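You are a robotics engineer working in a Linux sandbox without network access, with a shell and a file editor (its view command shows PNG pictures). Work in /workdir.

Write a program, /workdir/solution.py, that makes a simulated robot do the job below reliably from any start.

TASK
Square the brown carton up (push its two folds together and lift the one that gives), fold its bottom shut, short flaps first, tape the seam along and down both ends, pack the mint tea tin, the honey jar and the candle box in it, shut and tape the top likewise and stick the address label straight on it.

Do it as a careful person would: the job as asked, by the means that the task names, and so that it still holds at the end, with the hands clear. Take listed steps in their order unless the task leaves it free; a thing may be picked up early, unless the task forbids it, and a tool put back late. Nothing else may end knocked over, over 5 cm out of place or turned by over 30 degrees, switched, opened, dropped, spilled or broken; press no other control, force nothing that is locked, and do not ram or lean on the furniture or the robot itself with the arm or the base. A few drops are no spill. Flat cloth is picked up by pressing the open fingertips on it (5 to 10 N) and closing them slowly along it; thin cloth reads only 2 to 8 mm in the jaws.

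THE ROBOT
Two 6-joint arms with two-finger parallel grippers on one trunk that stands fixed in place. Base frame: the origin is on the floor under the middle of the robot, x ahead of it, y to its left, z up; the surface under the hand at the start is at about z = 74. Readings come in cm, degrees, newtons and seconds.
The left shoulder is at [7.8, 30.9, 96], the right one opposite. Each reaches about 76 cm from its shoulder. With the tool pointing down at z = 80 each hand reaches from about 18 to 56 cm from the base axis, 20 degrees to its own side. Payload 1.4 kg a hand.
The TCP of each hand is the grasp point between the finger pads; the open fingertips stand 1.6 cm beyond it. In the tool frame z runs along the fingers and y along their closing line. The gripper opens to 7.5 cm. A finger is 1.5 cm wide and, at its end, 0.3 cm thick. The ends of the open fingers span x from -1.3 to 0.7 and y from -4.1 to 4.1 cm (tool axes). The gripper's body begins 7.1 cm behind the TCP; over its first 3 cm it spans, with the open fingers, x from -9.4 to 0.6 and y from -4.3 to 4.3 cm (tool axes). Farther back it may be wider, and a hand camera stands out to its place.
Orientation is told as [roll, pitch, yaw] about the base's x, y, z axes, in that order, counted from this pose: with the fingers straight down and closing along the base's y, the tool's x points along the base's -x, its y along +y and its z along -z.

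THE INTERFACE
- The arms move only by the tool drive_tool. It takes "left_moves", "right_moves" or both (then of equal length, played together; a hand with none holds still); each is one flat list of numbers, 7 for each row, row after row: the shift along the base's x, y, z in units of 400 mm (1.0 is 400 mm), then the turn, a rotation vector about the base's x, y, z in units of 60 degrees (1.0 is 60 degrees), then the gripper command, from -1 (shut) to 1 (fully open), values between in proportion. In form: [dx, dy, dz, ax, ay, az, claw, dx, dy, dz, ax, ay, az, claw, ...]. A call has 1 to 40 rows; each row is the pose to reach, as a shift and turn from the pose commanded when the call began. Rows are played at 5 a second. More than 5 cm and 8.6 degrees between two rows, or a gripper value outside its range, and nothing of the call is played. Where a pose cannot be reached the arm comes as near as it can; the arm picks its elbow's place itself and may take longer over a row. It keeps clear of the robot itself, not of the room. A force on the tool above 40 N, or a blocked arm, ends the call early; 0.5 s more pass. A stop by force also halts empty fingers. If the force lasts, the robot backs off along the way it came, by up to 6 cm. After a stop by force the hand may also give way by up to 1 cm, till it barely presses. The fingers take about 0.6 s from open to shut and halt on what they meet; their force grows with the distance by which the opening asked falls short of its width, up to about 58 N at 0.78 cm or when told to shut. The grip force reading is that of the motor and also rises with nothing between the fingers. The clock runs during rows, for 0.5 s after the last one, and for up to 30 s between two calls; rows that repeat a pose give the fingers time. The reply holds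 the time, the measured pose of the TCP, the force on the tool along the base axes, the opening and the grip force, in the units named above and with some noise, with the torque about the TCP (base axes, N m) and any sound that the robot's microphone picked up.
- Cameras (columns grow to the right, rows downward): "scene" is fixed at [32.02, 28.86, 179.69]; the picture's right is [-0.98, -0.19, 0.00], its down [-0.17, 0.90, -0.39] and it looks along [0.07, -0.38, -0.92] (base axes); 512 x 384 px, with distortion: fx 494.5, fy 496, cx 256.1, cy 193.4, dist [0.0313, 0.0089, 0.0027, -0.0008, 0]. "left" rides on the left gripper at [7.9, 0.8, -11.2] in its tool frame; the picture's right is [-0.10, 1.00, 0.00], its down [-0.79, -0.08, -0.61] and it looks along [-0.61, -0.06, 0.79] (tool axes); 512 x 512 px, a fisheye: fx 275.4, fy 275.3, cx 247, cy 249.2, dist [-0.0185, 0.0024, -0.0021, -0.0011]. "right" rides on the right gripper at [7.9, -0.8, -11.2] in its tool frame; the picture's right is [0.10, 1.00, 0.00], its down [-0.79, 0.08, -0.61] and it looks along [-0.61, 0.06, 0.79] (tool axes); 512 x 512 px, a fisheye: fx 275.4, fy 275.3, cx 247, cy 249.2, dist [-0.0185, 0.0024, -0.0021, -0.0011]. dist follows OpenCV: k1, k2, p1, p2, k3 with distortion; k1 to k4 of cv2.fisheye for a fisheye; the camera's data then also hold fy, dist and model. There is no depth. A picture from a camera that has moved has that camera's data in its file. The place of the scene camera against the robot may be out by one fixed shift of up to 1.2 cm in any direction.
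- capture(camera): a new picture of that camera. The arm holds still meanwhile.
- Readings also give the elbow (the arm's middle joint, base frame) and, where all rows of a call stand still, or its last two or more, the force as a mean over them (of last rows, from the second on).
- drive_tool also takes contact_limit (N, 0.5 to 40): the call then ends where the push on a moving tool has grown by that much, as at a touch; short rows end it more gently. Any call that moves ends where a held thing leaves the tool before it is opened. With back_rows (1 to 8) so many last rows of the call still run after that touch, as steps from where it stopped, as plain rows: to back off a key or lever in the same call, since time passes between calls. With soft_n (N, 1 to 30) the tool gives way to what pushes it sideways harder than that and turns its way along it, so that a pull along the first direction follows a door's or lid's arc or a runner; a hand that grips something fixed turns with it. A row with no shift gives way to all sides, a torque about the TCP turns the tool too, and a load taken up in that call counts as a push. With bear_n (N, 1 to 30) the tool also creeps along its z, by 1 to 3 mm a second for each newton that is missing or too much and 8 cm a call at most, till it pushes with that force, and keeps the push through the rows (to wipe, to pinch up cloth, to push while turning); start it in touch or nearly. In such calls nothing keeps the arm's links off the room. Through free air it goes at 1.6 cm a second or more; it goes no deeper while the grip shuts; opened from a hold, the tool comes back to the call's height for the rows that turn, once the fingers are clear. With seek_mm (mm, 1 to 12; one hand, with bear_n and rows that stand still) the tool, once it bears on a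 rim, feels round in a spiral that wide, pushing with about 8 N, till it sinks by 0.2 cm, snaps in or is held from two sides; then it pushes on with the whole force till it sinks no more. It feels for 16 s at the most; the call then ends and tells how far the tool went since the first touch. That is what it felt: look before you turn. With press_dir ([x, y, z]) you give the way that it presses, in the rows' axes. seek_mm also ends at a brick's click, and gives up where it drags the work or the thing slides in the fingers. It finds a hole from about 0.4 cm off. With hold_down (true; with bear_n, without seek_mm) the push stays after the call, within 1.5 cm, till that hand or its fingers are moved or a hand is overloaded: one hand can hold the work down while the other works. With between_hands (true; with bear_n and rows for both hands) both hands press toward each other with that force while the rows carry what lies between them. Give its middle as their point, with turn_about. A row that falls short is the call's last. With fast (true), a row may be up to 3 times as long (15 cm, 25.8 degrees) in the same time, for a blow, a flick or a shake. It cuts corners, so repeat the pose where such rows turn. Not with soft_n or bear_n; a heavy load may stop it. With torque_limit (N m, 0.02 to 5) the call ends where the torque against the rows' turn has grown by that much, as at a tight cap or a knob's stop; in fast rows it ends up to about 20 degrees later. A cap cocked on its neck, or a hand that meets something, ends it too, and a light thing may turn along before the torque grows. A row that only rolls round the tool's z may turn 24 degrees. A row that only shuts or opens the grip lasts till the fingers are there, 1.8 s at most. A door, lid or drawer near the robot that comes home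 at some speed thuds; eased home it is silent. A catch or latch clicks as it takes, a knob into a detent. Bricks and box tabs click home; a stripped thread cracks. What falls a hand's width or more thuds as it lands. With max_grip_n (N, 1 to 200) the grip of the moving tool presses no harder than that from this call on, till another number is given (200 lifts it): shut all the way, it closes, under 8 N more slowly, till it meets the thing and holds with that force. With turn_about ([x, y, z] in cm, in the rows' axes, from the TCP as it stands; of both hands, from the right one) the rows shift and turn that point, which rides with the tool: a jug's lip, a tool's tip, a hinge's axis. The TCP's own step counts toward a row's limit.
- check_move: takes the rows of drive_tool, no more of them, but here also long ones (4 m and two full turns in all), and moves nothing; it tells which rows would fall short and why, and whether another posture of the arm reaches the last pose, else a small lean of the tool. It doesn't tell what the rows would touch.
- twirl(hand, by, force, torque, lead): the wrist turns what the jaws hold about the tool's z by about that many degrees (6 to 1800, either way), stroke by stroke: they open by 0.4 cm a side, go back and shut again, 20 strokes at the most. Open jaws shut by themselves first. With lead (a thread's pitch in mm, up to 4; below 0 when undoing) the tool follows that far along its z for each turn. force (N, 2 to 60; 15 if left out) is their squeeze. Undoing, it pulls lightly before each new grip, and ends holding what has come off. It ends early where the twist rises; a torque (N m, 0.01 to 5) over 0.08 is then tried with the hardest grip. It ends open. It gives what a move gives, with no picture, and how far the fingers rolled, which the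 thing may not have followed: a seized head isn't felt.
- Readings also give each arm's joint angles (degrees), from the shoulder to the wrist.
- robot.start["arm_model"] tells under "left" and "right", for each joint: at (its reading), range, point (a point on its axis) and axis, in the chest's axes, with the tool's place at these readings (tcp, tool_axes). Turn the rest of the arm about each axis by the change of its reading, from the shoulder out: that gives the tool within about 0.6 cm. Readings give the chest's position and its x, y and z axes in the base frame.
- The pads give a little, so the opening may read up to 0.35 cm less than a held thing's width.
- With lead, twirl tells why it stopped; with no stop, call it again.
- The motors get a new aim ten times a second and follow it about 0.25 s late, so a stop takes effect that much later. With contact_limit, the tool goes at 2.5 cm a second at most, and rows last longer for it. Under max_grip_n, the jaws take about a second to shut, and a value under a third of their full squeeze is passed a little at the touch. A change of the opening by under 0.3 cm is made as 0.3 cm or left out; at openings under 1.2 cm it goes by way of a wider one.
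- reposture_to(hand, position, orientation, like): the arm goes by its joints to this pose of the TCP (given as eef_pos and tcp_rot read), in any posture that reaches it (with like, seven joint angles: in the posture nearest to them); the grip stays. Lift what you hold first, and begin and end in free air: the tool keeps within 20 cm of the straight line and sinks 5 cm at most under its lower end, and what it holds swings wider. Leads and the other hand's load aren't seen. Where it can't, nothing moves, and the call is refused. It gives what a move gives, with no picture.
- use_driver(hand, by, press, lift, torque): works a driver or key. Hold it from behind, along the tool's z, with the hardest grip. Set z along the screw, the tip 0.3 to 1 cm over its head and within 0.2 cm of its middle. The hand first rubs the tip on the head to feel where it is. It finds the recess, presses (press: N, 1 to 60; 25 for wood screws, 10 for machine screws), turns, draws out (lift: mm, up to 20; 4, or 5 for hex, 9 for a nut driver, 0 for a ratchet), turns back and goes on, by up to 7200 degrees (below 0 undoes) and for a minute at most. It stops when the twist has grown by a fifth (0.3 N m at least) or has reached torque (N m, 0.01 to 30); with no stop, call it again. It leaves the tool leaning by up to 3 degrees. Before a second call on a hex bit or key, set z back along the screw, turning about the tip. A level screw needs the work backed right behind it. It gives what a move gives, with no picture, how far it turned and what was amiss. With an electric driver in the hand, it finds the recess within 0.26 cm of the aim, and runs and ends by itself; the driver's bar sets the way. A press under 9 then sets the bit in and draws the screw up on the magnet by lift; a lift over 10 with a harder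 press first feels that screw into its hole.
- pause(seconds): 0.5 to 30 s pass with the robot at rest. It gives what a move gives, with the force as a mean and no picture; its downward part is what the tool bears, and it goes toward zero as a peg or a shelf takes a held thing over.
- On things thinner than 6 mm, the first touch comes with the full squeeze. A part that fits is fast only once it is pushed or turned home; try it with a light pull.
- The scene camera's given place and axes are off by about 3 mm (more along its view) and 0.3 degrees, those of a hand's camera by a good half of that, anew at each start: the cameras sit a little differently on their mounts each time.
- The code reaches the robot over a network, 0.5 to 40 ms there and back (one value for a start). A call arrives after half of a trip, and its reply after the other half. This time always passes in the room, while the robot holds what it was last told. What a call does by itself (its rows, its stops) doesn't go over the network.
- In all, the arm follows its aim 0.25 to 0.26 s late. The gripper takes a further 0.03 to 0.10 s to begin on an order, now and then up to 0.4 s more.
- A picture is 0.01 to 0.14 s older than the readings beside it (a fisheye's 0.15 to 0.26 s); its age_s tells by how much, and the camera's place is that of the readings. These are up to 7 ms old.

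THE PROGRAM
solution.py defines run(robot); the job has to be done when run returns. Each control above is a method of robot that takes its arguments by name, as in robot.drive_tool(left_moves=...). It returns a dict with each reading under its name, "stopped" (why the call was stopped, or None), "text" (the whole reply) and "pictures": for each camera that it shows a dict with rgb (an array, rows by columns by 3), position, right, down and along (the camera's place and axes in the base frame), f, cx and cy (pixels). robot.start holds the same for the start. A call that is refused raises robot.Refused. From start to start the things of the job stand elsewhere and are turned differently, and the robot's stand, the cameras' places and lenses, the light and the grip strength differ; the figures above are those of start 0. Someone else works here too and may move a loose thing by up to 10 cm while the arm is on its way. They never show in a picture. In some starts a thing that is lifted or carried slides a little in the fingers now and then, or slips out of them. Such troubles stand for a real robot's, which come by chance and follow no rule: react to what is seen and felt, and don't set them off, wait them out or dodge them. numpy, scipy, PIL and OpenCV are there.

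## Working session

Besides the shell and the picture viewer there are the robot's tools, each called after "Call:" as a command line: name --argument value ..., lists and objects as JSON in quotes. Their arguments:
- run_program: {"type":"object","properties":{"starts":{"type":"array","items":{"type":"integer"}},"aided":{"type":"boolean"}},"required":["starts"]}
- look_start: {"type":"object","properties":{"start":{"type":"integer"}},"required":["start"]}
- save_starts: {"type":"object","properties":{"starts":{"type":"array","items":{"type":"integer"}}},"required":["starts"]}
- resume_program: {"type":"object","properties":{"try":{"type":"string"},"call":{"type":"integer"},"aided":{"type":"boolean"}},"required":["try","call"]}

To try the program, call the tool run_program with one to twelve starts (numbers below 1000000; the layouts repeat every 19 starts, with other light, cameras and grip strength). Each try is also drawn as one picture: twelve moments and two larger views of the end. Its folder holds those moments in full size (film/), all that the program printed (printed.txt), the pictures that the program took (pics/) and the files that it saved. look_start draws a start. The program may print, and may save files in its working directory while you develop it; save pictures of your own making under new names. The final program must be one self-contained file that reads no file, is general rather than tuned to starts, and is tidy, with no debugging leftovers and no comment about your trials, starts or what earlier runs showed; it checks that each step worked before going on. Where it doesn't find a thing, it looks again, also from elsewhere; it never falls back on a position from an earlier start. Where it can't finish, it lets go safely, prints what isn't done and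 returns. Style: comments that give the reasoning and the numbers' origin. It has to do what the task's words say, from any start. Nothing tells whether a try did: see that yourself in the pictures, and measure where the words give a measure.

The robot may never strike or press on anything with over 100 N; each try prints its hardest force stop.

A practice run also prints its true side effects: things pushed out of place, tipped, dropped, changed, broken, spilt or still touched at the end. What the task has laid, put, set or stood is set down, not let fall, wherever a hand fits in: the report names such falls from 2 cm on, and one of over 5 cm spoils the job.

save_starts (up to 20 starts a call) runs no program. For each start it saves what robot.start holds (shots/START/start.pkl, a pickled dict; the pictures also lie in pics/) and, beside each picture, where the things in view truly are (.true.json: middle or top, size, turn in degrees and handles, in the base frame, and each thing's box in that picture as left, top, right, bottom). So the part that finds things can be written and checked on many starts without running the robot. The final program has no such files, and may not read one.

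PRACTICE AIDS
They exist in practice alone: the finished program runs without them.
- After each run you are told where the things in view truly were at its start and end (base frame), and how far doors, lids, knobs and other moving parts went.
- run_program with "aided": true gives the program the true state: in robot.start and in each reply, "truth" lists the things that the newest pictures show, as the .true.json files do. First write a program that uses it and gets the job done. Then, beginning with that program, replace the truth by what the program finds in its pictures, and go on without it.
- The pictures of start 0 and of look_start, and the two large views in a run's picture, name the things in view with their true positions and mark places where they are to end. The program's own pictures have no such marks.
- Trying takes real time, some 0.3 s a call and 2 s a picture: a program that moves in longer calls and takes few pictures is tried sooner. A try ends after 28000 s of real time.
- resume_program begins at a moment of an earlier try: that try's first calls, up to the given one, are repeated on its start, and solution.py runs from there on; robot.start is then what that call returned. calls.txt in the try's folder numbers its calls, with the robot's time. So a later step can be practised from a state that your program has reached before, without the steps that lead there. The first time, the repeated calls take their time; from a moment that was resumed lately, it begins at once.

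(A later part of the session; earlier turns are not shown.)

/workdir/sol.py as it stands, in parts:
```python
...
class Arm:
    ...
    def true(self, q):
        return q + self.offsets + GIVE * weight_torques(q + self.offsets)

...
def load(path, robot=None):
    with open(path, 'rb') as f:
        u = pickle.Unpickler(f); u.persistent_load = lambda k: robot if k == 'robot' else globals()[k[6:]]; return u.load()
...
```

```bash
cd /workdir; cat p/i_square.py p/j_flaps.py
```

```text
# ---------------------------------------------------------------- squaring the carton up

def flat_place(bench):
    """Where the flat carton leaves room for a leaning hand at each fold, and far enough out to be taken by a flap."""
    flat = bench.carton
    outline = rectangle(0, 0, 0, LENGTH + WIDTH, HEIGHT + 2 * FLAP, 4)[:, 0]
    hands = grid([-26.5, -23, 21], [-6, -2, 2, 6], [5])
    wish = (np.clip(flat.x, 39, 43), np.clip(flat.y, -26, -20), np.clip(flat.yaw, -90, -78))
    gun = bench.things.pop(GUN.name)
    place = bench.best_place(flat, wish, (2, 4, 6), np.vstack([balls(outline, 1.5), balls(hands, 3.5)]))
    bench.note(gun)
    return place


def fold_points(carton, skew):
    """Fingertip points: at the lower left crease, and beside the upper right one when the walls stand at this angle.

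    The flat carton gives at 15 to 25 N if the right finger bears on the upper board of its fold. On the lower one it locks.
    """
    R = rz(carton.yaw)
    crease = vec(carton.x, carton.y, TABLE) + R @ X * (LENGTH - WIDTH * cos(carton.skew)) / 2
    height = WIDTH * sin(skew) - np.interp(skew, (FLAT, 30), (0.4, 1.7))
    return crease + R @ vec(-LENGTH - 0.25, 0, 0.1), crease + R @ vec(0.45 + WIDTH * cos(skew), 0, height)


def open_carton(bench):
    """Slides the carton into the open between the fingers, pushes its folds together and lifts the right one."""
    if bench.carton.skew > 33:
        return
    rig, left, right = bench.rig, bench.left, bench.right
    place, force = flat_place(bench), min(25 + 2 * bench.failures, 29)
    # The stages, at keys 0 to 2: as it lies, at its new place, and open as far as the left finger lets it.
    start = bench.carton.skew if bench.carton.skew > 10 else FLAT
    skews = (start, start, 102)

    def state(key):
        share, now = min(key, 1), bench.carton
        return replace(now, **{name: getattr(now, name) * (1 - share) + getattr(place, name) * share for name in ('x', 'y', 'yaw')})

    def rotations(*leans):
        """The fingers' flat side toward the fold, with a lean from leans[key]."""
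        def choose(key):
            along, out, flip = grid(range(-30, 31, 5), leans[key], (0, 180)).T
            return rz(state(key).yaw) @ rx(along) @ ry(out) @ rz(90 + flip) @ DOWN
        return choose

    # The left finger leans out of the rising wall's way. The right one stands upright: its wedge then meets the upper board.
    choices = {left: rotations((-4, -10, -16, -22, -28), (-30,), (-39,)), right: rotations((-4, 1), (1,), (6,))}
    paths = {arm: lambda key, i=i: fold_points(state(key), np.interp(key, range(3), skews))[i] for i, arm in ((1, right), (0, left))}
    things = Space(BODY + boxes_of(bench.others('carton')), [TABLE_TOP])
    poses, level = {}, {left: 0, right: 0}

    def pose(arm, key, out=0.0, up=0.0, squeeze=0.0):
        p, R = poses[arm](key)
        inward = rz(state(key).yaw) @ X * arm.side
        # The left finger is kept on the table, or it rides up over the thin fold.
        return p - inward * out + Z * (up + level[arm]), R, inward * squeeze + (inward * 2 - Z * 4) * (arm is left and up == 0)

    def hover(_):
        poses.update(plan_tips(rig, paths, range(3), lambda arm, key: things, choices, stiff=6))
        return {arm: pose(arm, 0, out=1, up=6)[:2] for arm in paths}

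    def go(keys, squeezes, **options):
        rig.follow({arm: [pose(arm, key, squeeze=push) for key, push in np.broadcast(keys, squeezes)] for arm in paths}, **options)

    def swing(*angles):
        """The squeeze that holds the carton open falls as it opens, as in a toggle. Returns how much closer the fingers have come than planned."""
        angles = np.concatenate([np.linspace(a, b, 2 + int(abs(b - a) / 3)) for a, b in zip(angles, angles[1:])])
        keys = np.interp(angles, skews[1:], (1, 2))
        go(keys, np.interp(angles, (FLAT, 10, 14, 22, 30, 45, 60, 72), (14, force, force - 2, 17, 11, 6, 3.5, 2)) if start == FLAT else 3)
        return slack()

    def slack():
        print('  slack', '%.1f' % ((left.lag - right.lag) @ rz(place.yaw) @ X))  # DEV
        return (left.lag - right.lag) @ rz(place.yaw) @ X

    bench.approach('carton', hover, gap=0)
    rig.follow({arm: [pose(arm, 0, out=1, up=1.5), pose(arm, 0, out=1, up=0.2), pose(arm, 0, out=1)] for arm in paths})
    if start == FLAT:
        # The fold is only 0.8 cm thick, so the right finger feels for the table. After a failure it stays lower.
        rig.move(right, (*pose(right, 0, out=1, up=-0.5)[:2], -3 * Z), hold=3)
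        level[right] = np.clip(right.lag[2], -0.7, 0.7) - 0.3 * (bench.failures % 2)
        print('  level %.1f' % right.lag[2])  # DEV
    for keys in ((0, 0, 0), np.linspace(0, 1, 9)):
        go(keys, 5 if start == FLAT else 2, step=0.6)
        if slack() > 3:
            raise Trouble("a finger slipped off the carton's fold")
    opened = replace(bench.note(place), skew=50).slid(WIDTH / 2 * (cos(50) - cos(start)))
    bench.doubts = [opened]
    if start == FLAT:
        go(1, (8, 11, 14))
    # Where the carton has only tilted up, flat as it was, the fingers stay too far apart.
    if swing(*np.arange(start, 14, 1.5), max(start, 45)) < -1.2:
        go(np.linspace(1.4, 1, 12), 6)
        rig.follow({arm: [pose(arm, 1, out=2, up=1)] for arm in paths})
        raise Trouble('the carton does not open')
    swing(45, skews[2])
    rig.robot.pause(seconds=8)
    last = np.interp(44, skews[1:], (1, 2))
    go(np.linspace(2, last, 12), 0)
    rig.move(left, pose(left, last, out=1.5, up=1.5))
    park(rig, left, bench.space('carton').plus(opened.boxes()))
    # Right before the shoulder its flap is hard to reach, so it is pushed into the room that the left hand has left.
    far = 0
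    while opened.slid(-far).y < -21 and box_distance(opened.slid(-far).edges()[0], things.things).min() > 3.5:
        far += 1
    bench.doubts = [opened.slid(-far)]
    rig.move(right, pose(right, last, out=-far), pose(right, last, out=3 - far))
    if bench.settle_doubt(skew=14).skew < 33:
        raise Trouble('the carton does not stay open')


def pinch(carton, name, x, bend=0, back=0):
    """A pose with a flap between the jaws, or that far back from there, the hand bent against the flap by this angle.

    x: offset along the hinge, the hand's turn in the flap's plane, a half turn about the fingers, and the grip's depth.
    """
    hinge, out, _ = carton.flap(name, getattr(carton, name))
    _, up, fold = carton.flap(name, getattr(carton, name) + bend)
    along = np.cross(fold, up)
    R = np.stack([along, fold, up], -1) @ ry(x[..., 1]) @ rz(180 * (x[..., 2] > 0)) @ DOWN
    return hinge + along * x[..., :1] + out * (FLAP - x[..., 3:4]) + unit(out + 2 * up) * back, R


def take_flaps(rig, poses):
    """Shuts the jaws of each arm on a flap. poses(back): {arm: pose}."""
    rig.follow({arm: [poses(6)[arm], pose] for arm, pose in poses(0).items()})
    if max(norm(arm.lag) for arm in poses(0)) > 1.8:
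        raise Trouble("a finger met the edge of the carton's flap")
    for arm in poses(0):
        arm.grip = 0
    rig.follow({arm: [pose] for arm, pose in poses(0).items()}, hold=6, max_grip_n=30)
    if min(arm.gap for arm in poses(0)) < 0.15:
        raise Trouble("the fingers missed the carton's flap")


def shear(bench, held):
    """Each hand takes a long flap of the standing carton, and they move past each other till the walls meet at this angle.

    The flaps are bent outward meanwhile, which clears the way for the short ones.
    """
    rig, plans, names = bench.rig, {}, {bench.left: 'far', bench.right: 'near'}

    def spread(skew, angle=-20):
        return replace(bench.carton, skew=skew, near=angle, far=angle)

    def pose(arm, carton, x, back):
        """x[4]: how far the hand leans outward at least, which keeps the two apart while the carton is still narrow."""
        return pinch(carton, names[arm], x, np.minimum(-x[..., 4] - getattr(carton, names[arm]), 0), back)

    def poses(carton, back=0):
        return {arm: pose(arm, carton, x, back) for arm, x in plans.items()}

    def hover(carton):
        plans.clear()
        after = spread(90)
        for arm in rig.arms * 2:
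            def cost(x):
                total, other = norm(x[:, [0, 1, 4]] / (3, 20, 8)) ** 2 + 3 * (3.5 - x[:, 3]), rig.other(arm)
                for now, back in ((carton, 0), (carton, 6), (spread(held, -55), 0), (after, 6)):
                    space = bench.space('carton').plus(work=now.boxes()[4:6])
                    if other in plans:
                        space = space.beside(other, other.solve(*pose(other, now, plans[other], back))[0], 4.5)
                    total = posture_cost(arm, *pose(arm, now, x, back), 4.5, space, total, 1.5, 200)
                return total

            plans[arm], least = search(cost, (-7, -55, -1, 2.2, 0), (7, 55, 1, 3.5, 20), 800, 3)
            cost(plans[arm][None]); print('  hand shear', arm.name, plans[arm], '%.0f' % least)  # DEV
        return poses(carton, 6)

    def go(cartons, back=0, **options):
        rig.follow({arm: [poses(carton, back)[arm] for carton in cartons] for arm in plans}, **options)

    carton = bench.approach('carton', hover, gap=4.5, skew=4)
    take_flaps(rig, lambda back: poses(carton, back))
    go([spread(carton.skew)])
    go([spread(skew) for skew in np.linspace(carton.skew, held, 2 + int(abs(held - carton.skew) / 5))], hold=6, steer=rig.arms)
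    # A new crease takes twice the force until it breaks at about 35 degrees; a pushing finger would slip then.
    go([spread(held, -55)], hold=3)
    go([spread(held, -5)])
    rig.robot.pause(seconds=6)
    for arm in rig.arms:
        arm.trim = np.zeros(6)
    after = spread(90)
    go([spread(skew) for skew in np.linspace(held, 90, 10)])
    for arm in rig.arms:
        arm.grip = 3.5
    go([after], hold=3)
    go([after], 6, step=1.5)
    return bench.look(after, *rig.arms, aim=True, skew=14)


def set_square(bench):
    """Card springs back by a third, so the creases have to be held at about 140 degrees to stay square."""
    held = 142
    for _ in range(4):
        if abs(bench.carton.skew - 90) < 4:
            return
        before = bench.carton.skew
        skew = shear(bench, held if before < 90 else 65).skew
        held = min(held + (90 - skew) / 0.62, 155)
    raise Trouble('the carton does not stay square')


# ---------------------------------------------------------------- turning it over

def best_hand(bench, cost, low, high, what):
    """The arm and the parameters with the least cost(arm, rows of parameters)."""
    plans = {arm: search(lambda x: cost(arm, x), low, high, 700, 4) for arm in bench.rig.arms}
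    arm = min(plans, key=lambda arm: plans[arm][1])
    cost(arm, plans[arm][0][None]); print('  hand', what, arm.name, plans[arm][0], '(%.0f) %.0f' % (plans[bench.rig.other(arm)][1], plans[arm][1]))  # DEV
    if plans[arm][1] > 150:
        raise Trouble(f'neither hand can {what}')
    return arm, plans[arm][0]


def stand_up(bench, place):
    """Takes the carton by its far long flap, the upper one as it lies, and stands it at this place with that end up."""
    rig, plan, now = bench.rig, [], bench.carton
    if not now.lying and norm((now.x - place.x, now.y - place.y)) < 3.5 and abs(now.yaw - place.yaw) < 7:
        return

    def state(carton, share):
        fields = {name: getattr(carton, name) * (1 - share) + getattr(place, name) * share for name in ('x', 'y', 'yaw', 'lying')}
        return replace(carton, **fields)

    def pose(carton, x, share, bent=1, back=0):
        """x[4] and x[5]: the flap's bend as the carton lies and as it stands, which spares the wrist its extremes."""
        carton = state(carton, share)
        bend = x[..., 5] * (1 - carton.lying) - x[..., 4] * carton.lying - carton.far
        return pinch(replace(carton, far=carton.far + bend * bent), 'far', x, bend * (1 - bent), back)

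    def hover(carton):
        def cost(arm, x):
            space = bench.space('carton').beside(rig.other(arm))
            # Held beside its centre of mass, the carton would turn in the jaws.
            total = norm((x[:, [0, 1, 4, 5]] - (WIDTH / 2 * cos(carton.skew), 0, 0, 0)) / (2, 25, 14, 6)) ** 2 + 2 * (3.5 - x[:, 3])
            for share, up, back in (0, 0, 0), (0, 0, 6), (1, 0, 0), (1, 0, 6), (0.25, 4, 0), (0.5, 4, 0), (0.75, 4, 0), (1, 4, 0):
                p, R = pose(carton, x, share, share > 0, back)
                total = posture_cost(arm, p + up * Z, R, 4, space.plus(work=() if up else state(carton, share).boxes()[:7]), total, 1.5)
            return total

        plan[:] = arm, x = best_hand(bench, cost, (-6, -50, -1, 2.4, 5, 0), (7, 50, 1, 3.5, 48, 15), 'stand the carton up')
        return {arm: pose(carton, x, 0, 0, 6)}

    for arm in rig.arms:
        park(rig, arm, bench.space())
    carton = bench.approach('carton', hover, gap=6)
    arm, x = plan
    take_flaps(rig, lambda back: {arm: pose(carton, x, 0, 0, back)})
    bench.doubts = [state(carton, 1)]
    carry = [pose(carton, x, share) for share in np.linspace(0, 1, 10)]
    rig.move(arm, *[(p + Z * min(4, 2 + i), R) for i, (p, R) in enumerate(carry)], step=1.5)
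    rig.settle(arm)
    rig.move(arm, carry[-1], step=0.6, hold=2)
    rig.jaws(arm, 3)
    rig.move(arm, pose(carton, x, 1, 1, 6), step=1.5)
    if bench.settle_doubt(skew=8).lying:
        raise Trouble('the carton does not stand')


def tip_over(bench):
    """Tips the carton off its open flaps and onto its far wall, by pressing on its taped bottom near that edge.

    At about 30 degrees the flaps slip back on the table, so it lies down almost in place.
    """
    rig, plan = bench.rig, []
    if bench.carton.under:
        return

    def press(carton, x, angle):
        """x: offset along the edge, the hand's lean along the edge and across it, and a half turn.

        The fingers' flat side faces the way it falls, and guides it down.
        """
        lever = rx(-angle) @ vec(0, -1.3, HEIGHT + FLAP + 0.1)
        point = carton.at(0, WIDTH / 2 + 0.2, -HEIGHT / 2 - FLAP) + (lever + x[..., :1] * X) @ carton.R.T
        R = carton.R @ rx(x[..., 2] * angle / 35) @ ry(x[..., 1]) @ rz(180 * (x[..., 3] > 0)) @ DOWN
        return *tip_at(point, R), carton.R @ unit(lever) * (angle / 12 - 5)

    def hover(carton):
        def cost(arm, x):
            space = bench.space('carton').beside(rig.other(arm))
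            total = norm(x[:, :3] / (2, 30, 5)) ** 2
            for angle, up in ((0, 0), (0, 3), (18, 0), (35, 0), (35, 5)):
                pose = raised(press(carton, x, angle), up)
                total = posture_cost(arm, *pose, 0, space.plus(work=() if angle else carton.boxes()), total, 1.5, keep=100)
            return total

        plan[:] = arm, x = best_hand(bench, cost, (-5, -45, -10, -1), (5, 45, 25, 1), 'tip the carton over')
        return {arm: raised(press(carton, x, 0), 3)}

    for arm in rig.arms:
        park(rig, arm, bench.space())
    carton = bench.approach('carton', hover, gap=0)
    arm, x = plan
    rig.move(arm, raised(press(carton, x, 0), 2))
    rig.settle(arm)
    # Once it lies, the open end counts as the upper one.
    bench.doubts = [Carton(*carton.at(0, 8, 0)[:2], carton.yaw, under=90, lying=1)]
    rig.move(arm, press(carton, x, 0)[:2], *[press(carton, x, angle) for angle in range(36)], hold=10)
    rig.move(arm, raised(press(carton, x, 35), 5), step=0.6)
    if not bench.settle_doubt(skew=6).lying:
        raise Trouble('the carton does not tip over')
# ---------------------------------------------------------------- the flaps

def rest_angle(held):
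    """Where a flap comes to rest after it has been held at this angle for some seconds, as measured."""
    return 0.62 * held - 3.5 * np.sign(held)


def push_flaps(bench, jobs, push, radius=6.3, avoid=None):
    """Pushes flaps round their hinges with the fingertips. jobs: {arm: (flap, angle, offset along its hinge)}.

    avoid: {arm: more boxes to keep clear of at the end}. The fingers stay there; returns their ways back.
    """
    rig, carton = bench.rig, bench.carton
    way = {arm: np.sign(to - getattr(carton, name)) for arm, (name, to, _) in jobs.items()}

    def angle(arm, share):
        name, to, _ = jobs[arm]
        return np.interp(share, (0, 1), (getattr(carton, name) - 18 * way[arm], to))

    def moved(arm, share):
        return max(0, (angle(arm, share) - getattr(carton, jobs[arm][0])) * way[arm])

    def state(share):
        return replace(carton, **{name: getattr(carton, name) + moved(arm, share) * way[arm] for arm, (name, _, _) in jobs.items()})

    def point(arm, share):
        name, _, offset = jobs[arm]
        hinge, out, fold = carton.flap(name, angle(arm, share))
        return hinge + out * radius - fold * 0.4 * way[arm] + unit(carton.wall(name)[1]) * offset

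    def force(arm, share):
        return carton.flap(jobs[arm][0], angle(arm, share))[2] * way[arm] * push * min(1, moved(arm, share) / 15)

    def space_at(arm, share):
        return bench.space('carton').plus(work=state(share).boxes() + (avoid or {}).get(arm, []) * (share == 1))

    span = max(abs(angle(arm, 1) - angle(arm, 0)) for arm in jobs)
    keys = np.linspace(0, 1, 2 + int(span / 40)).tolist()
    poses = plan_tips(rig, {arm: lambda share, arm=arm: point(arm, share) for arm in jobs}, keys, space_at)
    for arm in jobs:
        travel(rig, arm, backed(poses[arm](0), 2.5), bench.space(), gap=0)
        rig.settle(arm)
    # A finger that falls behind slides toward the hinge and shoves the carton away, so they go in short steps.
    shares = np.linspace(0, 1, int(span / 2.2))
    rig.follow({arm: [(*poses[arm](share), force(arm, share)) for share in shares] for arm in jobs}, steer=list(jobs))
    bench.note(state(1))
    ways_back = {}
    for arm, (name, to, _) in jobs.items():
        free = np.interp(rest_angle(to) * way[arm] - 15, (angle(arm, 0) * way[arm], to * way[arm]), (0, 1))
        ways_back[arm] = [poses[arm](share) for share in np.linspace(1, free, 8)]
    return ways_back


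def let_flaps_go(bench, ways_back, names):
    """Waits until the creases have set, and takes the fingers back as the flaps spring after them."""
    bench.rig.robot.pause(seconds=8)
    for arm in ways_back:
        arm.trim = np.zeros(6)
    bench.rig.follow(ways_back)
    bench.note(replace(bench.carton, **{name: rest_angle(getattr(bench.carton, name)) for name in names}))
    for arm in ways_back:
        back_off(bench.rig, arm, bench.space(), 3)


def inspect(bench, names, *arms):
    """Looks at the carton and measures the angles of these flaps."""
    carton = bench.look(bench.carton, *arms, aim=True, skew=3)
    angles = {name: flap_angle(bench.views, carton, name, -75, 125) for name in names}
    print('  FLAPS', *[f'{k} {a:.0f} ({s:.2f})' for k, (a, s) in angles.items()], '| true', flaps_text())  # DEV
    return bench.note(replace(carton, **{name: angle for name, (angle, score) in angles.items() if score > 0.25}))


def bend_pair(bench, names, angle, push):
    """Both hands push opposite flaps at once, so that the light carton stays where it is."""
    arms, carton = (bench.left, bench.right) if names == SHORT else (bench.right, bench.left), bench.carton
    if names == LONG and angle > 0 and abs(carton.near - carton.far) > 20:
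        # Their forces would not balance. So the one that is ahead is shut first, and the carton is held down by it.
        jobs = [(bench.right, ('near', angle, 3)), (bench.left, ('far', angle, -3))][::1 if carton.near > carton.far else -1]
        back = push_flaps(bench, dict(jobs[:1]), push)
        bench.rig.move(jobs[0][0], (*jobs[0][0].goal, -12 * Z))
        back.update(push_flaps(bench, dict(jobs[1:]), push))
    else:
        back = push_flaps(bench, {arm: (name, angle, 0) for arm, name in zip(arms, names)}, push)
    let_flaps_go(bench, back, names)


def bend_until(bench, names, angle, push, done):
    """Bends a pair of flaps unless done(angles) says that they stand right, and makes sure of it."""
    for _ in range(3):
        if done(vec(*[getattr(bench.carton, name) for name in names])).all():
            return
        bend_pair(bench, names, angle, push)
        inspect(bench, names, *bench.rig.arms)
    raise Trouble(f'the {" and ".join(names)} flaps do not stay as they are bent')


def fold_bottom(bench):
    """The short flaps are bent far into the carton, so that they stay level and the long ones can pass over them."""
    if min(bench.carton.left, bench.carton.right) < 87:
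        bend_until(bench, LONG, -35, 4, lambda angles: angles < -3)
        bend_until(bench, SHORT, 156, 3.5, lambda angles: angles >= 87)
    bend_until(bench, LONG, 89, 5, lambda angles: angles > 35)


def spread_flaps(bench):
    """Bends the flaps outward, to make room for the hand."""
    bend_until(bench, LONG, -60, 5, lambda angles: angles < -18)
    bend_until(bench, SHORT, -60, 3, lambda angles: angles < -18)


def fold_top(bench):
    """The goods keep the left flap from being bent far enough to stay, so it is held until a long flap covers it."""
    rig, left, right = bench.rig, bench.left, bench.right
    covering = [replace(bench.carton, near=angle).boxes()[6] for angle in (50, 70, 90)]
    back = push_flaps(bench, {left: ('left', 100, 3), right: ('right', 156, 2)}, 3.5, avoid={left: covering})
    rig.move(left, (*left.goal, -6 * Z))
    let_flaps_go(bench, {right: back[right]}, ['right'])
    back = push_flaps(bench, {right: ('near', 88, 3)}, 4)
    left.trim = np.zeros(6)
    rig.move(left, backed(left.goal, 5))
    bench.note(replace(bench.carton, left=90))
    back.update(push_flaps(bench, {left: ('far', 88, -3)}, 4))
    let_flaps_go(bench, back, LONG)
    inspect(bench, LONG, *rig.arms)
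```

```bash
cd /workdir; cat lr.sh lo.sh sm.sh; grep -n "roller\|TAPE" runs/094_start0/out.txt runs/094_start18/out.txt runs/094_start15/out.txt | cut -c1-200 | sed 's/runs.094_//'; ls runs/094_start0 | head -30; python3 - <<E
import json,glob
f=sorted(glob.glob('shots/0/pics/*scene*.true.json'))[0]
d=json.load(open(f))
for t in (d if isinstance(d,list) else d.get('things',d)):
    if 'gun' in t['name'] or 'tape' in t['name']: print(t)
E
```

```text
#!/bin/bash
# lr.sh RUN START FROMCALL TOCALL [STEP]: the log between two calls
awk -v a=$3 -v b=$4 -v s=${5:-1} '/^\[[0-9]+\]/{n=substr($1,2,length($1)-2)+0; k++; if (k%s && !/!!/) next} n>=a && n<=b' runs/$(printf %03d $1)_start$2/out.txt | sed -E "$([ -z "$M" ] && echo 's/      m -?[0-9]+ c -?[0-9.]+//g;') s/ F -?[0-9]+ -?[0-9]+ -?[0-9]+/$([ -n "$F" ] && echo '&')/g" | cut -c1-${W:-180}
#!/bin/bash
# lo.sh RUN START [FROM] [TO]: the log from/to a pattern
python3 - "$@" <<'PY'
import sys,re,glob,os
r,s=sys.argv[1:3]; L=open(glob.glob(f'/workdir/runs/{int(r):03d}_start{s}/out.txt')[0]).read().splitlines()
a=sys.argv[3] if len(sys.argv)>3 else 'MARK survey'; i=next((k for k,l in enumerate(L) if a in l),0); L=L[i:]
if len(sys.argv)>4: j=next((k for k,l in enumerate(L) if sys.argv[4] in l and k),len(L)); L=L[:j+1]
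out=[]; tb=[]
for l in L:
    if l.startswith('  File'): tb.append(l.split()[-1]); continue
    if l.startswith('Traceback') or (tb and l.startswith('    ')): continue
    if tb: l=l+' '+'>'.join(tb[2:]); tb=[]
    l=re.sub(r'      m -?\d+ c -?[\d.]+','',l) if not os.environ.get('M') else l
    if os.environ.get('Q') and l.startswith('[') and '!!' not in l: continue
    out.append(l[:int(os.environ.get('W',190))])
print('\n'.join(out[-int(os.environ.get('N',200)):]))
PY
#!/bin/bash
# sm.sh RUN [STARTS]: marks and retries
r=$(printf %03d $1); shift
for d in $(ls -d runs/${r}_start* | sort -V); do s=${d##*start}; if [ $# -gt 0 ] && [[ ! " $* " =~ " $s " ]]; then continue; fi
echo "== $s: $(grep -a "^MARK" $d/out.txt | awk '{printf "%s:%s ", $2, $4}')"
awk '/^\[[0-9]+\]/{n=$1} /^MARK/{m=$2} /RETRY|Error|^NOT DONE/{print "   ", m, n, substr($0, 1, 250)}' $d/out.txt | sed 's/  !! RETRY//; s/hand out of reach, approached as far as the arm can//' | head -${H:-8}
done
start0/out.txt:341:  roller 1.5 -0.5 6.4 want [  2.    6.3 100.   -0.7  -5. ] heard: rip, rip, rip
start0/out.txt:351:  roller -13.7 -0.1 4.6 want [-14.3   4.   38.    0.    0. ] heard: rip, rip, ripheard: snap
start0/out.txt:353:  roller -11.4 0.1 -0.3 want [-12.4  -1.3  56.    4.    0. ] 
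start0/out.txt:355:  roller -15.7 -0.1 9.2 want [-16.5   9.   65.    0.    0. ] 
start0/out.txt:369:  TAPE right end 26 0 0 0 0 0 0 0 0 0 0 0 0 0 0 0 [0.  0.1 0. ]
start0/out.txt:370:  TAPE seam 0 0 0 0 0 0 0 0 0 0 0 0 19 32 23 23 23 23 23 24 24 [0.7 1.  0.4]
start0/out.txt:371:  TAPE left end 0 0 0 0 0 1 0 0 0 0 0 0 1 0 0 0 [1. 0. 0.]
start0/out.txt:734:  roller 1.8 -2.2 4.0 want [  2.    6.3 100.   -0.7  -5. ] heard: rip, snap
start0/out.txt:739:  roller -10.4 -2.0 6.2 want [-14.3   4.   38.    0.    0. ] heard: rip, snap
start0/out.txt:741:  roller -5.6 -2.6 1.1 want [-12.4  -1.3  56.    4.    0. ] 
start0/out.txt:743:  roller -16.4 0.2 9.3 want [-16.5   9.   65.    0.    0. ] 
start0/out.txt:755:  TAPE right end 0 0 0 0 0 0 0 0 0 0 0 0 0 0 0 0 [0. 0. 0.]
start0/out.txt:756:  TAPE seam -3 0 0 0 0 0 0 0 0 0 0 6 11 9 9 1 -1 -1 0 6 1 [1.  1.  0.6]
start0/out.txt:757:  TAPE left end -4 -8 -6 -1 0 2 2 1 2 0 -2 1 0 0 0 0 [1. 0. 0.]
start18/out.txt:247:  roller 1.1 -1.0 5.6 want [  2.    6.3 100.   -0.7  -5. ] heard: rip
start18/out.txt:257:  roller -13.4 -0.3 4.1 want [-14.3   4.   38.    0.    0. ] heard: ripheard: snap, rip
start18/out.txt:259:  roller -10.2 1.6 4.0 want [-12.4  -1.3  56.    4.    0. ] 
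start18/out.txt:261:  roller -15.7 -0.2 8.7 want [-16.5   9.   65.    0.    0. ] heard: rip
start18/out.txt:275:  TAPE right end 0 0 0 0 0 0 0 0 0 0 0 0 0 0 0 0 [0.  0.1 0. ]
start18/out.txt:276:  TAPE seam 3 1 1 2 0 7 6 4 1 -1 -1 -4 -4 -1 0 1 0 1 2 2 5 [0.8 1.  0.9]
start18/out.txt:277:  TAPE left end 30 29 31 1 0 0 0 0 0 1 0 0 0 0 0 0 [1.  0.  0.1]
start15/out.txt:236:  roller 1.4 0.1 6.6 want [  2.    6.3 100.   -0.7  -5. ] heard: rip, rip, rip
start15/out.txt:246:  roller -14.9 0.1 3.7 want [-14.3   4.   38.    0.    0. ] heard: rip, rip, ripheard: rip, rip, rip, rip
start15/out.txt:248:  roller -12.3 1.0 -0.0 want [-12.4  -1.3  56.    4.    0. ] heard: rip, snap
start15/out.txt:250:  roller -17.3 0.6 9.3 want [-16.5   9.   65.    0.    0. ] heard: rip, snap
start15/out.txt:261:  TAPE right end 37 37 39 37 38 36 36 35 30 16 3 1 2 0 0 0 [0. 1. 0.]
start15/out.txt:262:  TAPE seam 47 45 43 40 37 34 32 29 27 26 26 26 26 26 26 4 -3 -3 -4 -2 -2 [0.7 1.  0. ]
start15/out.txt:263:  TAPE left end 53 52 51 52 51 52 53 53 52 43 9 0 0 0 -1 0 [1. 0. 0.]
calls.txt
film
film.png
out.txt
pics
pics.pkl
printed.txt
solution.py
state_aside.pkl
state_back.pkl
state_bottom.pkl
state_candles.pkl
state_jar.pkl
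state_label.pkl
state_open.pkl
state_over.pkl
state_spread.pkl
state_square.pkl
state_survey.pkl
state_tape.pkl
state_tape2.pkl
state_tin.pkl
state_top.pkl
{'name': 'red tape gun', 'centre': [44.3, -52.2, 76.9], 'size': [30.7, 12.5, 5.8], 'yaw': -7.0, 'tilt': 0, 'foot_top_z': [74.0, 79.8], 'handles': [[34.8, -52.8, 76.9]], 'box': [211, 16, 324, 77]}
```

```bash
cd /workdir; ls runs/094_start15/pics | tr '\n' ' ' | cut -c1-1500; echo; cat mont.py; cat zoom.py; F=1 ./lr.sh 94 15 237 284 | cut -c1-170 | head -70
```

```text
000_left.json 000_left.png 000_right.json 000_right.png 000_scene.json 000_scene.png 003_scene.json 003_scene.png 005_left.json 005_left.png 008_left.json 008_left.png 010_left.json 010_left.png 012_left.json 012_left.png 015_left.json 015_left.png 017_left.json 017_left.png 020_left.json 020_left.png 022_left.json 022_left.png 025_left.json 025_left.png 027_left.json 027_left.png 030_left.json 030_left.png 032_left.json 032_left.png 035_left.json 035_left.png 037_left.json 037_left.png 039_left.json 039_left.png 042_left.json 042_left.png 046_right.json 046_right.png 048_right.json 048_right.png 050_right.json 050_right.png 053_right.json 053_right.png 055_right.json 055_right.png 058_right.json 058_right.png 060_right.json 060_right.png 063_right.json 063_right.png 065_right.json 065_right.png 068_right.json 068_right.png 070_right.json 070_right.png 073_right.json 073_right.png 075_right.json 075_right.png 077_right.json 077_right.png 080_right.json 080_right.png 082_right.json 082_right.png 087_left.json 087_left.png 089_left.json 089_left.png 093_right.json 093_right.png 095_right.json 095_right.png 100_right.json 100_right.png 101_scene.json 101_scene.png 117_right.json 117_right.png 118_scene.json 118_scene.png 122_right.json 122_right.png 123_left.json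 123_left.png 124_scene.json 124_scene.png 142_left.json 142_left.png 144_right.json 144_right.png 145_scene.json 145_scene.png 150_left.json 150_left.png 151_scene.json 151_scene.png 163_left.json 163_left.png 166_right

import sys,glob
from PIL import Image, ImageDraw
# usage: mont.py out cols scale files...   (suffix :r rotates 180)
out,cols,sc=sys.argv[1],int(sys.argv[2]),float(sys.argv[3]); fs=sys.argv[4:]
ims=[]
for f in fs:
    im=Image.open(f).convert('RGB')
    if 'left' in f.split('/')[-1] or 'right' in f.split('/')[-1]: im=im.rotate(180)
    im=im.resize((int(im.width*sc),int(im.height*sc)),Image.LANCZOS)
    ImageDraw.Draw(im).text((3,3),f.split('/')[-1][:-4],fill=(0,255,0),font_size=15); ims.append(im)
w=max(i.width for i in ims); h=max(i.height for i in ims)
W=Image.new('RGB',(w*cols,h*((len(ims)+cols-1)//cols)))
for k,im in enumerate(ims): W.paste(im,(w*(k%cols),h*(k//cols)))
W.save(out)
import sys,glob,cv2,numpy as np
R=sorted(glob.glob('/workdir/runs/*'))[-1]
x0,x1,y0,y1,k=map(int,sys.argv[1:6]); cols=int(sys.argv[6]) if len(sys.argv)>6 else 3
fs=sorted(f for f in glob.glob(R+'/pics/*_scene.png') if '/000_' not in f)[-int(sys.argv[7]) if len(sys.argv)>7 else 0:]
ims=[cv2.putText(cv2.resize(cv2.imread(f)[y0:y1,x0:x1],None,fx=k,fy=k,interpolation=cv2.INTER_CUBIC),f[-13:-10],(5,15),0,0.5,(0,255,0)) for f in fs]
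while len(ims)%cols: ims.append(ims[0]*0)
cv2.imwrite('/workdir/v/a.png',np.vstack([np.hstack(ims[i:i+cols]) for i in range(0,len(ims),cols)]))
[238] l 28.0 43.4 103.3 e -0.0 -0.1 0.0 F 3 2 3 | fb=43 rb=94 Bb=53 lb=95 th=87 33.8 -23.0 86.4 y-57 t90
[239] r 38.0 -69.4 82.4 e -0.0 -0.2 -0.1 F -4 6 -0 | rb=94 th=87 33.8 -23.0 86.4 y-57 t90
  LOOK tape gun 42.3 -66.7 17.3  moved -0.3 -0.4 1.0 score 0.61 err -0.2 -0.1 0.0 1.3
[242] r 37.7 -69.8 77.9 e -0.4 0.4 -0.5 F 0 2 1 | th=87 33.8 -23.0 86.4 y-57 t90
[243] r 37.7 -69.8 77.9 e -0.0 -0.1 -0.4 F 1 -3 2 | th=87 33.8 -23.0 86.4 y-57 t90
[244] r 37.7 -69.8 77.9 e -0.1 0.1 -0.4 F -1 3 1 | th=87 33.8 -23.0 86.4 y-57 t90
[245] r 37.7 -69.8 77.9 e -0.1 0.3 -0.5 F -1 0 1 | th=87 33.8 -23.0 86.4 y-57 t90
[246] r 37.7 -69.8 74.9 e 0.0 -0.1 0.7 F -1 2 2 | th=87 33.8 -23.0 86.4 y-57 t90
[247] r 37.7 -69.8 74.9 e 0.0 -0.2 0.6 F -2 3 4 gap 2.18 | th=87 33.8 -23.0 86.4 y-57 t90
[248] r 37.7 -69.8 80.9 e 0.3 -0.3 1.0 F -0 -1 -7 gap 2.18 | th=87 33.8 -23.0 86.4 y-57 t90
[249] l 41.9 -5.7 103.5 e 0.1 -0.3 -0.1 F -5 2 -0 | Bb=53 lb=95 fb=43 rb=94 th=87 33.8 -23.0 86.4 y-57 t90
  LOOK carton 40.1 -20.0 -57.0 skew 89 moved 0.3 -0.1 -0.5 score 0.52 err 0.3 0.2 0.0 0.0
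  hand pose left [ 2.6 -3.9 -8.8] 1
[252] l 36.3 -14.2 98.0 e -0.2 -0.2 -0.1 F -4 6 -2 | lb=95 fb=43 Bb=53 rb=94 th=87 33.8 -23.0 86.4 y-57 t90
[253] l 36.3 -14.2 98.0 e 0.0 -0.2 -0.0 F -2 2 0 | lb=95 fb=43 Bb=53 rb=94 th=87 33.8 -23.0 86.4 y-57 t90
[254] l 36.3 -14.2 98.0 e 0.3 -0.4 0.3 F -4 5 -4 | lb=95 fb=43 Bb=53 rb=94 th=87 33.8 -23.0 86.4 y-57 t90
[255] l 36.3 -14.2 98.0 e 0.3 -0.4 0.2 F 1 -2 2 | lb=95 fb=43 Bb=53 rb=94 th=87 33.8 -23.0 86.4 y-57 t90
[256] l 36.3 -14.2 91.5 e -0.8 1.2 0.2 F -2 1 16 | lb=95 Bb=89 rb=94 th=87 33.7 -22.6 86.4 y-58 t90
[257] r 57.4 -43.0 97.6 e 0.0 -0.0 -0.5 F 6 -6 -5 gap 2.18 | lb=95 Bb=89 rb=94 th=87 33.7 -22.6 86.4 y-58 t90
[258] r 57.4 -43.0 97.6 e -0.1 0.1 -0.3 F 7 -6 -5 gap 2.18 | lb=95 Bb=89 rb=94 th=87 33.7 -22.6 86.4 y-58 t90
[259] r 57.4 -43.0 97.6 e 0.0 0.1 -0.1 F 4 -4 -5 gap 2.18 | lb=95 Bb=89 rb=94 th=87 33.7 -22.6 86.4 y-58 t90
[260] r 46.4 -26.1 111.1 e -0.2 0.2 0.2 F 3 -3 3 gap 2.18 | lb=95 rb=94 th=87 33.7 -22.6 86.4 y-58 t90 !! None heard: rip, rip, rip
  roller 1.4 0.1 6.6 want [  2.    6.3 100.   -0.7  -5. ] heard: rip, rip, rip
[261] l 36.3 -14.2 94.5 e 0.1 -0.1 0.0 F -4 6 -3 | lb=95 rb=94 th=87 33.7 -22.6 86.4 y-58 t90
  hand pose left [-1.1 -8.8 -4.7] 4
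[262] l 40.7 -11.3 95.5 e -0.1 -0.1 -0.5 F -5 3 -2 | lb=95 rb=94 th=87 33.7 -22.6 86.4 y-58 t90
[263] l 40.7 -11.3 95.5 e 0.0 -0.0 -0.5 F -1 2 -0 | lb=95 rb=94 th=87 33.7 -22.6 86.4 y-58 t90
[264] l 40.7 -11.3 95.5 e 0.0 -0.0 -0.5 F 2 -0 -0 | lb=95 rb=94 th=87 33.7 -22.6 86.4 y-58 t90
[265] l 40.7 -11.3 95.5 e 0.1 -0.1 -0.7 F 6 -4 1 | lb=95 rb=94 th=87 33.7 -22.6 86.4 y-58 t90
[266] l 40.7 -11.3 91.5 e -0.3 0.2 0.3 F 1 1 16 | lb=95 rb=94 th=87 33.7 -22.7 86.4 y-58 t90
[267] r 26.8 4.1 107.6 e -0.3 0.6 -0.1 F 1 -5 -5 gap 2.18 | lb=95 rb=94 th=87 33.7 -22.7 86.4 y-58 t90 !! None heard: rip, rip, rip, rip
[268] r 26.8 4.1 104.8 e -0.1 0.1 0.1 F -1 -0 -1 gap 2.18 | lb=95 rb=94 th=87 33.7 -22.7 86.4 y-58 t90
  roller -14.9 0.1 3.7 want [-14.3   4.   38.    0.    0. ] heard: rip, rip, ripheard: rip, rip, rip, rip
[269] r 30.6 -1.7 102.9 e 0.4 0.0 1.4 F -3 7 -1 gap 2.18 | lb=95 rb=94 th=87 34.7 -23.2 86.4 y-54 t90 !! None heard: rip, snap
  roller -12.3 1.0 -0.0 want [-12.4  -1.3  56.    4.    0. ] heard: rip, snap
[270] r 29.9 -0.7 114.2 e 0.0 0.2 0.5 F -0 0 -7 gap 2.18 | lb=95 rb=94 th=87 34.7 -23.2 86.4 y-54 t90
  roller -17.3 0.6 9.3 want [-16.5   9.   65.    0.    0. ] heard: rip, snap
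[271] l 40.7 -11.3 94.5 e 0.1 -0.0 -0.1 F -1 -0 -2 | lb=95 rb=94 th=87 34.7 -23.2 86.4 y-54 t90
[272] l 28.0 43.4 103.3 e 0.1 0.0 0.1 F 3 1 2 | lb=95 rb=94 th=87 34.7 -23.2 86.4 y-54 t90
[273] r 37.7 -69.9 78.9 e -0.4 -0.2 -0.0 F -2 2 -2 gap 2.18 | th=87 34.7 -23.2 86.4 y-54 t90
[274] r 37.7 -69.8 78.9 e -0.0 0.0 -0.1 F -0 3 -2 gap 2.18 | th=87 34.7 -23.2 86.4 y-54 t90
[275] r 37.7 -69.8 74.9 e -0.1 0.0 0.7 F -2 2 2 gap 2.18 | th=87 34.7 -23.2 86.4 y-54 t90
[276] r 37.7 -69.8 74.9 e -0.1 0.1 -0.3 F -2 3 3 | th=87 34.7 -23.2 86.4 y-54 t90
[277] r 37.7 -69.8 82.9 e 0.1 -0.1 0.0 F -1 0 -2 | th=87 34.7 -23.2 86.4 y-54 t90
  LOOK tape gun 42.2 -66.6 16.1  moved -0.1 0.1 -1.1 score 0.62 err -0.1 0.4 0.0 -0.9
[280] l 33.4 -4.4 103.4 e -0.1 0.1 -0.1 F -4 2 -4 | lb=95 rb=94 th=87 34.7 -23.2 86.4 y-54 t90
[282] r 40.0 -36.4 95.1 e -0.2 0.2 -0.0 F 3 -4 -0 | rb=94 lb=95 th=87 34.7 -23.2 86.4 y-54 t90
  TAPE right end 37 37 39 37 38 36 36 35 30 16 3 1 2 0 0 0 [0. 1. 0.]
  TAPE seam 47 45 43 40 37 34 32 29 27 26 26 26 26 26 26 4 -3 -3 -4 -2 -2 [0.7 1.  0. ]
  TAPE left end 53 52 51 52 51 52 53 53 52 43 9 0 0 0 -1 0 [1. 0. 0.]
MARK tape call 284 cpu 44 clock None
```

```bash
cd /workdir; grep -a -n "heard" runs/094_start0/out.txt | cut -c1-220 | tail -14; echo; F=1 ./lr.sh 94 0 362 378 | cut -c1-200; echo;  F=1 ./lr.sh 94 18 260 278 | cut -c1-200
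```

```text
340:[365] r 44.7 -25.8 111.1 e -0.5 0.0 0.0 F 3 -3 4 gap 2.18 | lb=93 rb=99 ft=2 th=87 30.3 -25.4 86.4 y-55 t90 !! None heard: rip, rip, rip
341:  roller 1.5 -0.5 6.4 want [  2.    6.3 100.   -0.7  -5. ] heard: rip, rip, rip
349:[372] r 24.8 4.3 107.6 e -0.0 0.3 -0.1 F -0 -4 -6 gap 2.18 | lb=93 rb=99 ft=2 th=87 30.3 -25.4 86.4 y-55 t90 !! None heard: snap
351:  roller -13.7 -0.1 4.6 want [-14.3   4.   38.    0.    0. ] heard: rip, rip, ripheard: snap
733:[741] r 47.4 -18.9 103.7 e -0.8 -0.6 -2.6 F 5 -3 -2 gap 2.18 | rb=96 lt=106 Bt=4 ft=-57 rt=102 th=88 45.8 -8.9 79.0 y-52 t90 !! None heard: rip, snap
734:  roller 1.8 -2.2 4.0 want [  2.    6.3 100.   -0.7  -5. ] heard: rip, snap
739:  roller -10.4 -2.0 6.2 want [-14.3   4.   38.    0.    0. ] heard: rip, snap

[362] r 55.8 -42.7 97.6 e 0.2 0.1 -0.2 F 5 -6 -4 gap 2.18 | lb=93 Bb=86 rb=99 th=87 30.4 -25.3 86.4 y-55 t90
[363] r 55.8 -42.7 97.6 e 0.2 0.1 -0.2 F 5 -4 -5 gap 2.18 | lb=93 Bb=86 rb=99 th=87 30.4 -25.3 86.4 y-55 t90
[364] r 55.8 -42.7 97.6 e -0.0 0.2 -0.2 F 5 -2 -5 gap 2.18 | lb=93 Bb=86 rb=99 th=87 30.4 -25.3 86.4 y-55 t90
[365] r 44.7 -25.8 111.1 e -0.5 0.0 0.0 F 3 -3 4 gap 2.18 | lb=93 rb=99 ft=2 th=87 30.3 -25.4 86.4 y-55 t90 !! None heard: rip, rip, rip
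  roller 1.5 -0.5 6.4 want [  2.    6.3 100.   -0.7  -5. ] heard: rip, rip, rip
[366] l 34.5 -14.0 94.5 e 0.3 -0.3 1.3 F -2 5 -2 | lb=93 rb=99 ft=2 th=87 30.3 -25.4 86.4 y-55 t90
  hand pose left [-0.9 -8.1 -5.7] 2
[367] l 40.5 -13.6 95.5 e -0.1 -0.1 -0.5 F -5 3 -0 | lb=93 rb=99 th=87 30.3 -25.4 86.4 y-55 t90
[368] l 40.5 -13.6 95.5 e 0.1 -0.2 -0.2 F -2 -0 -1 | lb=93 rb=99 th=87 30.3 -25.4 86.4 y-55 t90
[369] l 40.5 -13.6 95.5 e 0.2 -0.1 -0.2 F 2 -2 1 | lb=93 rb=99 th=87 30.3 -25.4 86.4 y-55 t90
[370] l 40.5 -13.6 95.5 e 0.1 -0.1 -0.2 F 2 -2 -0 | lb=93 rb=99 th=87 30.3 -25.4 86.4 y-55 t90
[371] l 40.5 -13.6 91.5 e -1.2 1.1 0.2 F 0 4 18 | lb=93 rb=99 ft=2 th=87 30.3 -25.4 86.4 y-55 t90
[372] r 24.8 4.3 107.6 e -0.0 0.3 -0.1 F -0 -4 -6 gap 2.18 | lb=93 rb=99 ft=2 th=87 30.3 -25.4 86.4 y-55 t90 !! None heard: snap
[373] r 24.8 4.3 104.8 e 0.1 -0.1 0.1 F -1 0 -2 gap 2.18 | lb=93 rb=99 ft=2 th=87 30.3 -25.4 86.4 y-55 t90
  roller -13.7 -0.1 4.6 want [-14.3   4.   38.    0.    0. ] heard: rip, rip, ripheard: snap
[374] r 28.7 -1.6 102.9 e 0.2 -0.2 0.7 F -4 7 -1 gap 2.18 | lb=93 rb=99 th=87 31.0 -25.9 86.4 y-53 t90
  roller -11.4 0.1 -0.3 want [-12.4  -1.3  56.    4.    0. ] 
[375] r 28.0 -0.6 114.2 e 0.2 -0.3 0.1 F 0 -0 -8 gap 2.18 | lb=93 rb=99 th=87 31.0 -25.9 86.4 y-53 t90
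  roller -15.7 -0.1 9.2 want [-16.5   9.   65.    0.    0. ] 
[376] l 40.5 -13.6 94.5 e 0.2 0.1 0.4 F 0 0 -3 | lb=93 rb=99 th=87 31.0 -25.9 86.4 y-53 t90
[377] l 28.9 45.5 103.7 e -0.0 -0.1 0.0 F 3 1 3 | lb=93 rb=99 th=87 31.0 -25.9 86.4 y-53 t90
[378] r 49.8 -44.8 94.8 e 0.3 -0.2 0.4 F -5 2 -6 gap 2.18 | rb=99 lb=93 th=87 31.0 -25.9 86.4 y-53 t90

[260] l 34.0 -17.8 91.5 e -0.7 1.1 0.0 F -0 2 18 | lb=96 Bb=89 rb=94 th=87 31.0 -27.7 86.4 y-59 t90
[261] r 54.3 -47.2 97.6 e 0.0 0.6 -0.7 F -4 6 -4 gap 2.17 | lb=96 Bb=89 rb=94 th=87 31.0 -27.7 86.4 y-59 t90
[262] r 54.3 -47.2 97.6 e 0.3 0.0 -0.1 F -2 6 -6 gap 2.17 | lb=96 Bb=89 rb=94 th=87 31.0 -27.7 86.4 y-59 t90
[263] r 54.3 -47.2 97.6 e 0.2 -0.1 -0.0 F -2 4 -4 gap 2.17 | lb=96 Bb=89 rb=94 th=87 31.0 -27.7 86.4 y-59 t90
[264] r 54.3 -47.2 97.6 e 0.2 -0.3 0.0 F 2 -3 -2 gap 2.17 | lb=96 Bb=89 rb=94 th=87 31.0 -27.7 86.4 y-59 t90
[265] r 43.8 -30.0 111.1 e -0.6 -0.1 -1.0 F 1 -4 2 gap 2.17 | lb=96 fb=90 rb=94 th=88 31.0 -27.8 86.4 y-59 t90 !! None heard: rip
  roller 1.1 -1.0 5.6 want [  2.    6.3 100.   -0.7  -5. ] heard: rip
[266] l 34.0 -17.8 94.5 e -0.0 -0.0 0.5 F -1 4 -3 | lb=96 rb=94 th=88 31.0 -27.8 86.4 y-59 t90
  hand pose left [-1.2 -8.1 -5.7] 3
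[267] l 40.0 -17.6 95.5 e 0.4 0.1 -0.2 F -7 5 -2 | lb=96 fb=89 rb=94 th=88 31.0 -27.8 86.4 y-59 t90
[268] l 40.0 -17.6 95.5 e 0.2 -0.1 0.1 F 0 1 0 | lb=96 fb=89 rb=94 th=88 31.0 -27.8 86.4 y-59 t90
[269] l 40.0 -17.6 95.5 e 0.2 -0.2 0.1 F 3 -2 2 | lb=96 fb=89 rb=94 th=88 31.0 -27.8 86.4 y-59 t90
[270] l 40.0 -17.6 95.5 e -0.0 0.1 -0.6 F 3 -2 0 | lb=96 fb=89 rb=94 th=88 31.0 -27.8 86.4 y-59 t90
[271] l 40.0 -17.6 91.5 e -0.8 1.1 -0.7 F 3 2 18 | lb=96 fb=89 rb=94 th=88 30.9 -27.8 86.4 y-59 t90
[272] r 24.9 0.7 107.6 e 0.2 0.0 -0.3 F 2 -4 -6 gap 2.17 | lb=96 fb=50 rb=94 th=88 30.7 -27.9 86.4 y-59 t90 !! None heard: snap, rip
[273] r 24.9 0.7 104.8 e 0.4 -0.5 -0.3 F -1 -0 -1 gap 2.17 | lb=96 fb=50 rb=94 th=88 30.7 -27.9 86.4 y-59 t90
  roller -13.4 -0.3 4.1 want [-14.3   4.   38.    0.    0. ] heard: ripheard: snap, rip
[274] r 28.6 -5.3 102.9 e 0.9 -1.1 5.1 F -7 4 13 gap 2.2 | lb=96 Bb=91 fb=50 rb=99 Bt=2 th=88 31.2 -27.8 86.4 y-59 t90
  roller -10.2 1.6 4.0 want [-12.4  -1.3  56.    4.    0. ] 
[275] r 28.0 -4.2 114.2 e 0.3 -0.4 -0.4 F -0 -1 -8 gap 2.17 | lb=96 Bb=91 fb=50 rb=98 Bt=-5 th=88 30.4 -28.3 86.4 y-59 t90 !! None heard: rip
  roller -15.7 -0.2 8.7 want [-16.5   9.   65.    0.    0. ] heard: rip
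[276] l 40.0 -17.6 94.5 e 0.0 0.1 0.5 F -1 -0 -3 | Bb=53 lb=96 fb=50 rb=94 th=87 30.5 -28.3 86.4 y-61 t90
[277] l 27.1 44.9 103.3 e -0.2 -0.1 -0.1 F 2 1 3 | lb=96 fb=50 Bb=53 rb=94 ft=2 th=87 30.5 -28.3 86.4 y-61 t90
[278] r 39.1 -68.1 88.9 e -0.4 -0.0 -0.3 F -4 6 -6 gap 2.17 | rb=94 fb=50 Bb=53 ft=2 th=87 30.5 -28.3 86.4 y-61 t90 !! None heard: snap
```

```bash
cd /workdir; ls runs/094_start0/pics/*.png | sed 's/.*\///' | tail -n +38 | tr '\n' ' ' | cut -c1-900; python3 - <<E
from PIL import Image
a=Image.open('runs/094_start0/pics/095_right.png') if __import__('os').path.exists('runs/094_start0/pics/095_right.png') else None
E
```

```text
089_left.png 093_right.png 096_right.png 100_right.png 101_scene.png 117_right.png 118_scene.png 122_right.png 123_left.png 124_scene.png 142_left.png 144_right.png 145_scene.png 150_left.png 151_scene.png 163_left.png 166_right.png 167_scene.png 170_left.png 171_right.png 172_scene.png 192_left.png 194_right.png 195_scene.png 235_left.png 237_right.png 238_scene.png 269_left.png 271_right.png 272_scene.png 314_left.png 316_right.png 317_scene.png 357_left.png 359_right.png 360_scene.png 366_right.png 367_scene.png 378_left.png 380_right.png 381_scene.png 384_right.png 385_scene.png 394_left.png 395_scene.png 428_right.png 429_scene.png 431_left.png 433_right.png 434_scene.png 438_right.png 439_scene.png 448_left.png 450_right.png 451_scene.png 455_right.png 456_scene.png 467_left.png 469_right.png 470_scene.png 494_left.png 497_right.png 498_scene.png 523_left.png 525_right.png 526_scen
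```

```bash
cd /workdir; python3 mont.py v/a.png 2 1.4 runs/094_start0/pics/366_right.png runs/094_start0/pics/378_left.png
```

```text
(no output)
```

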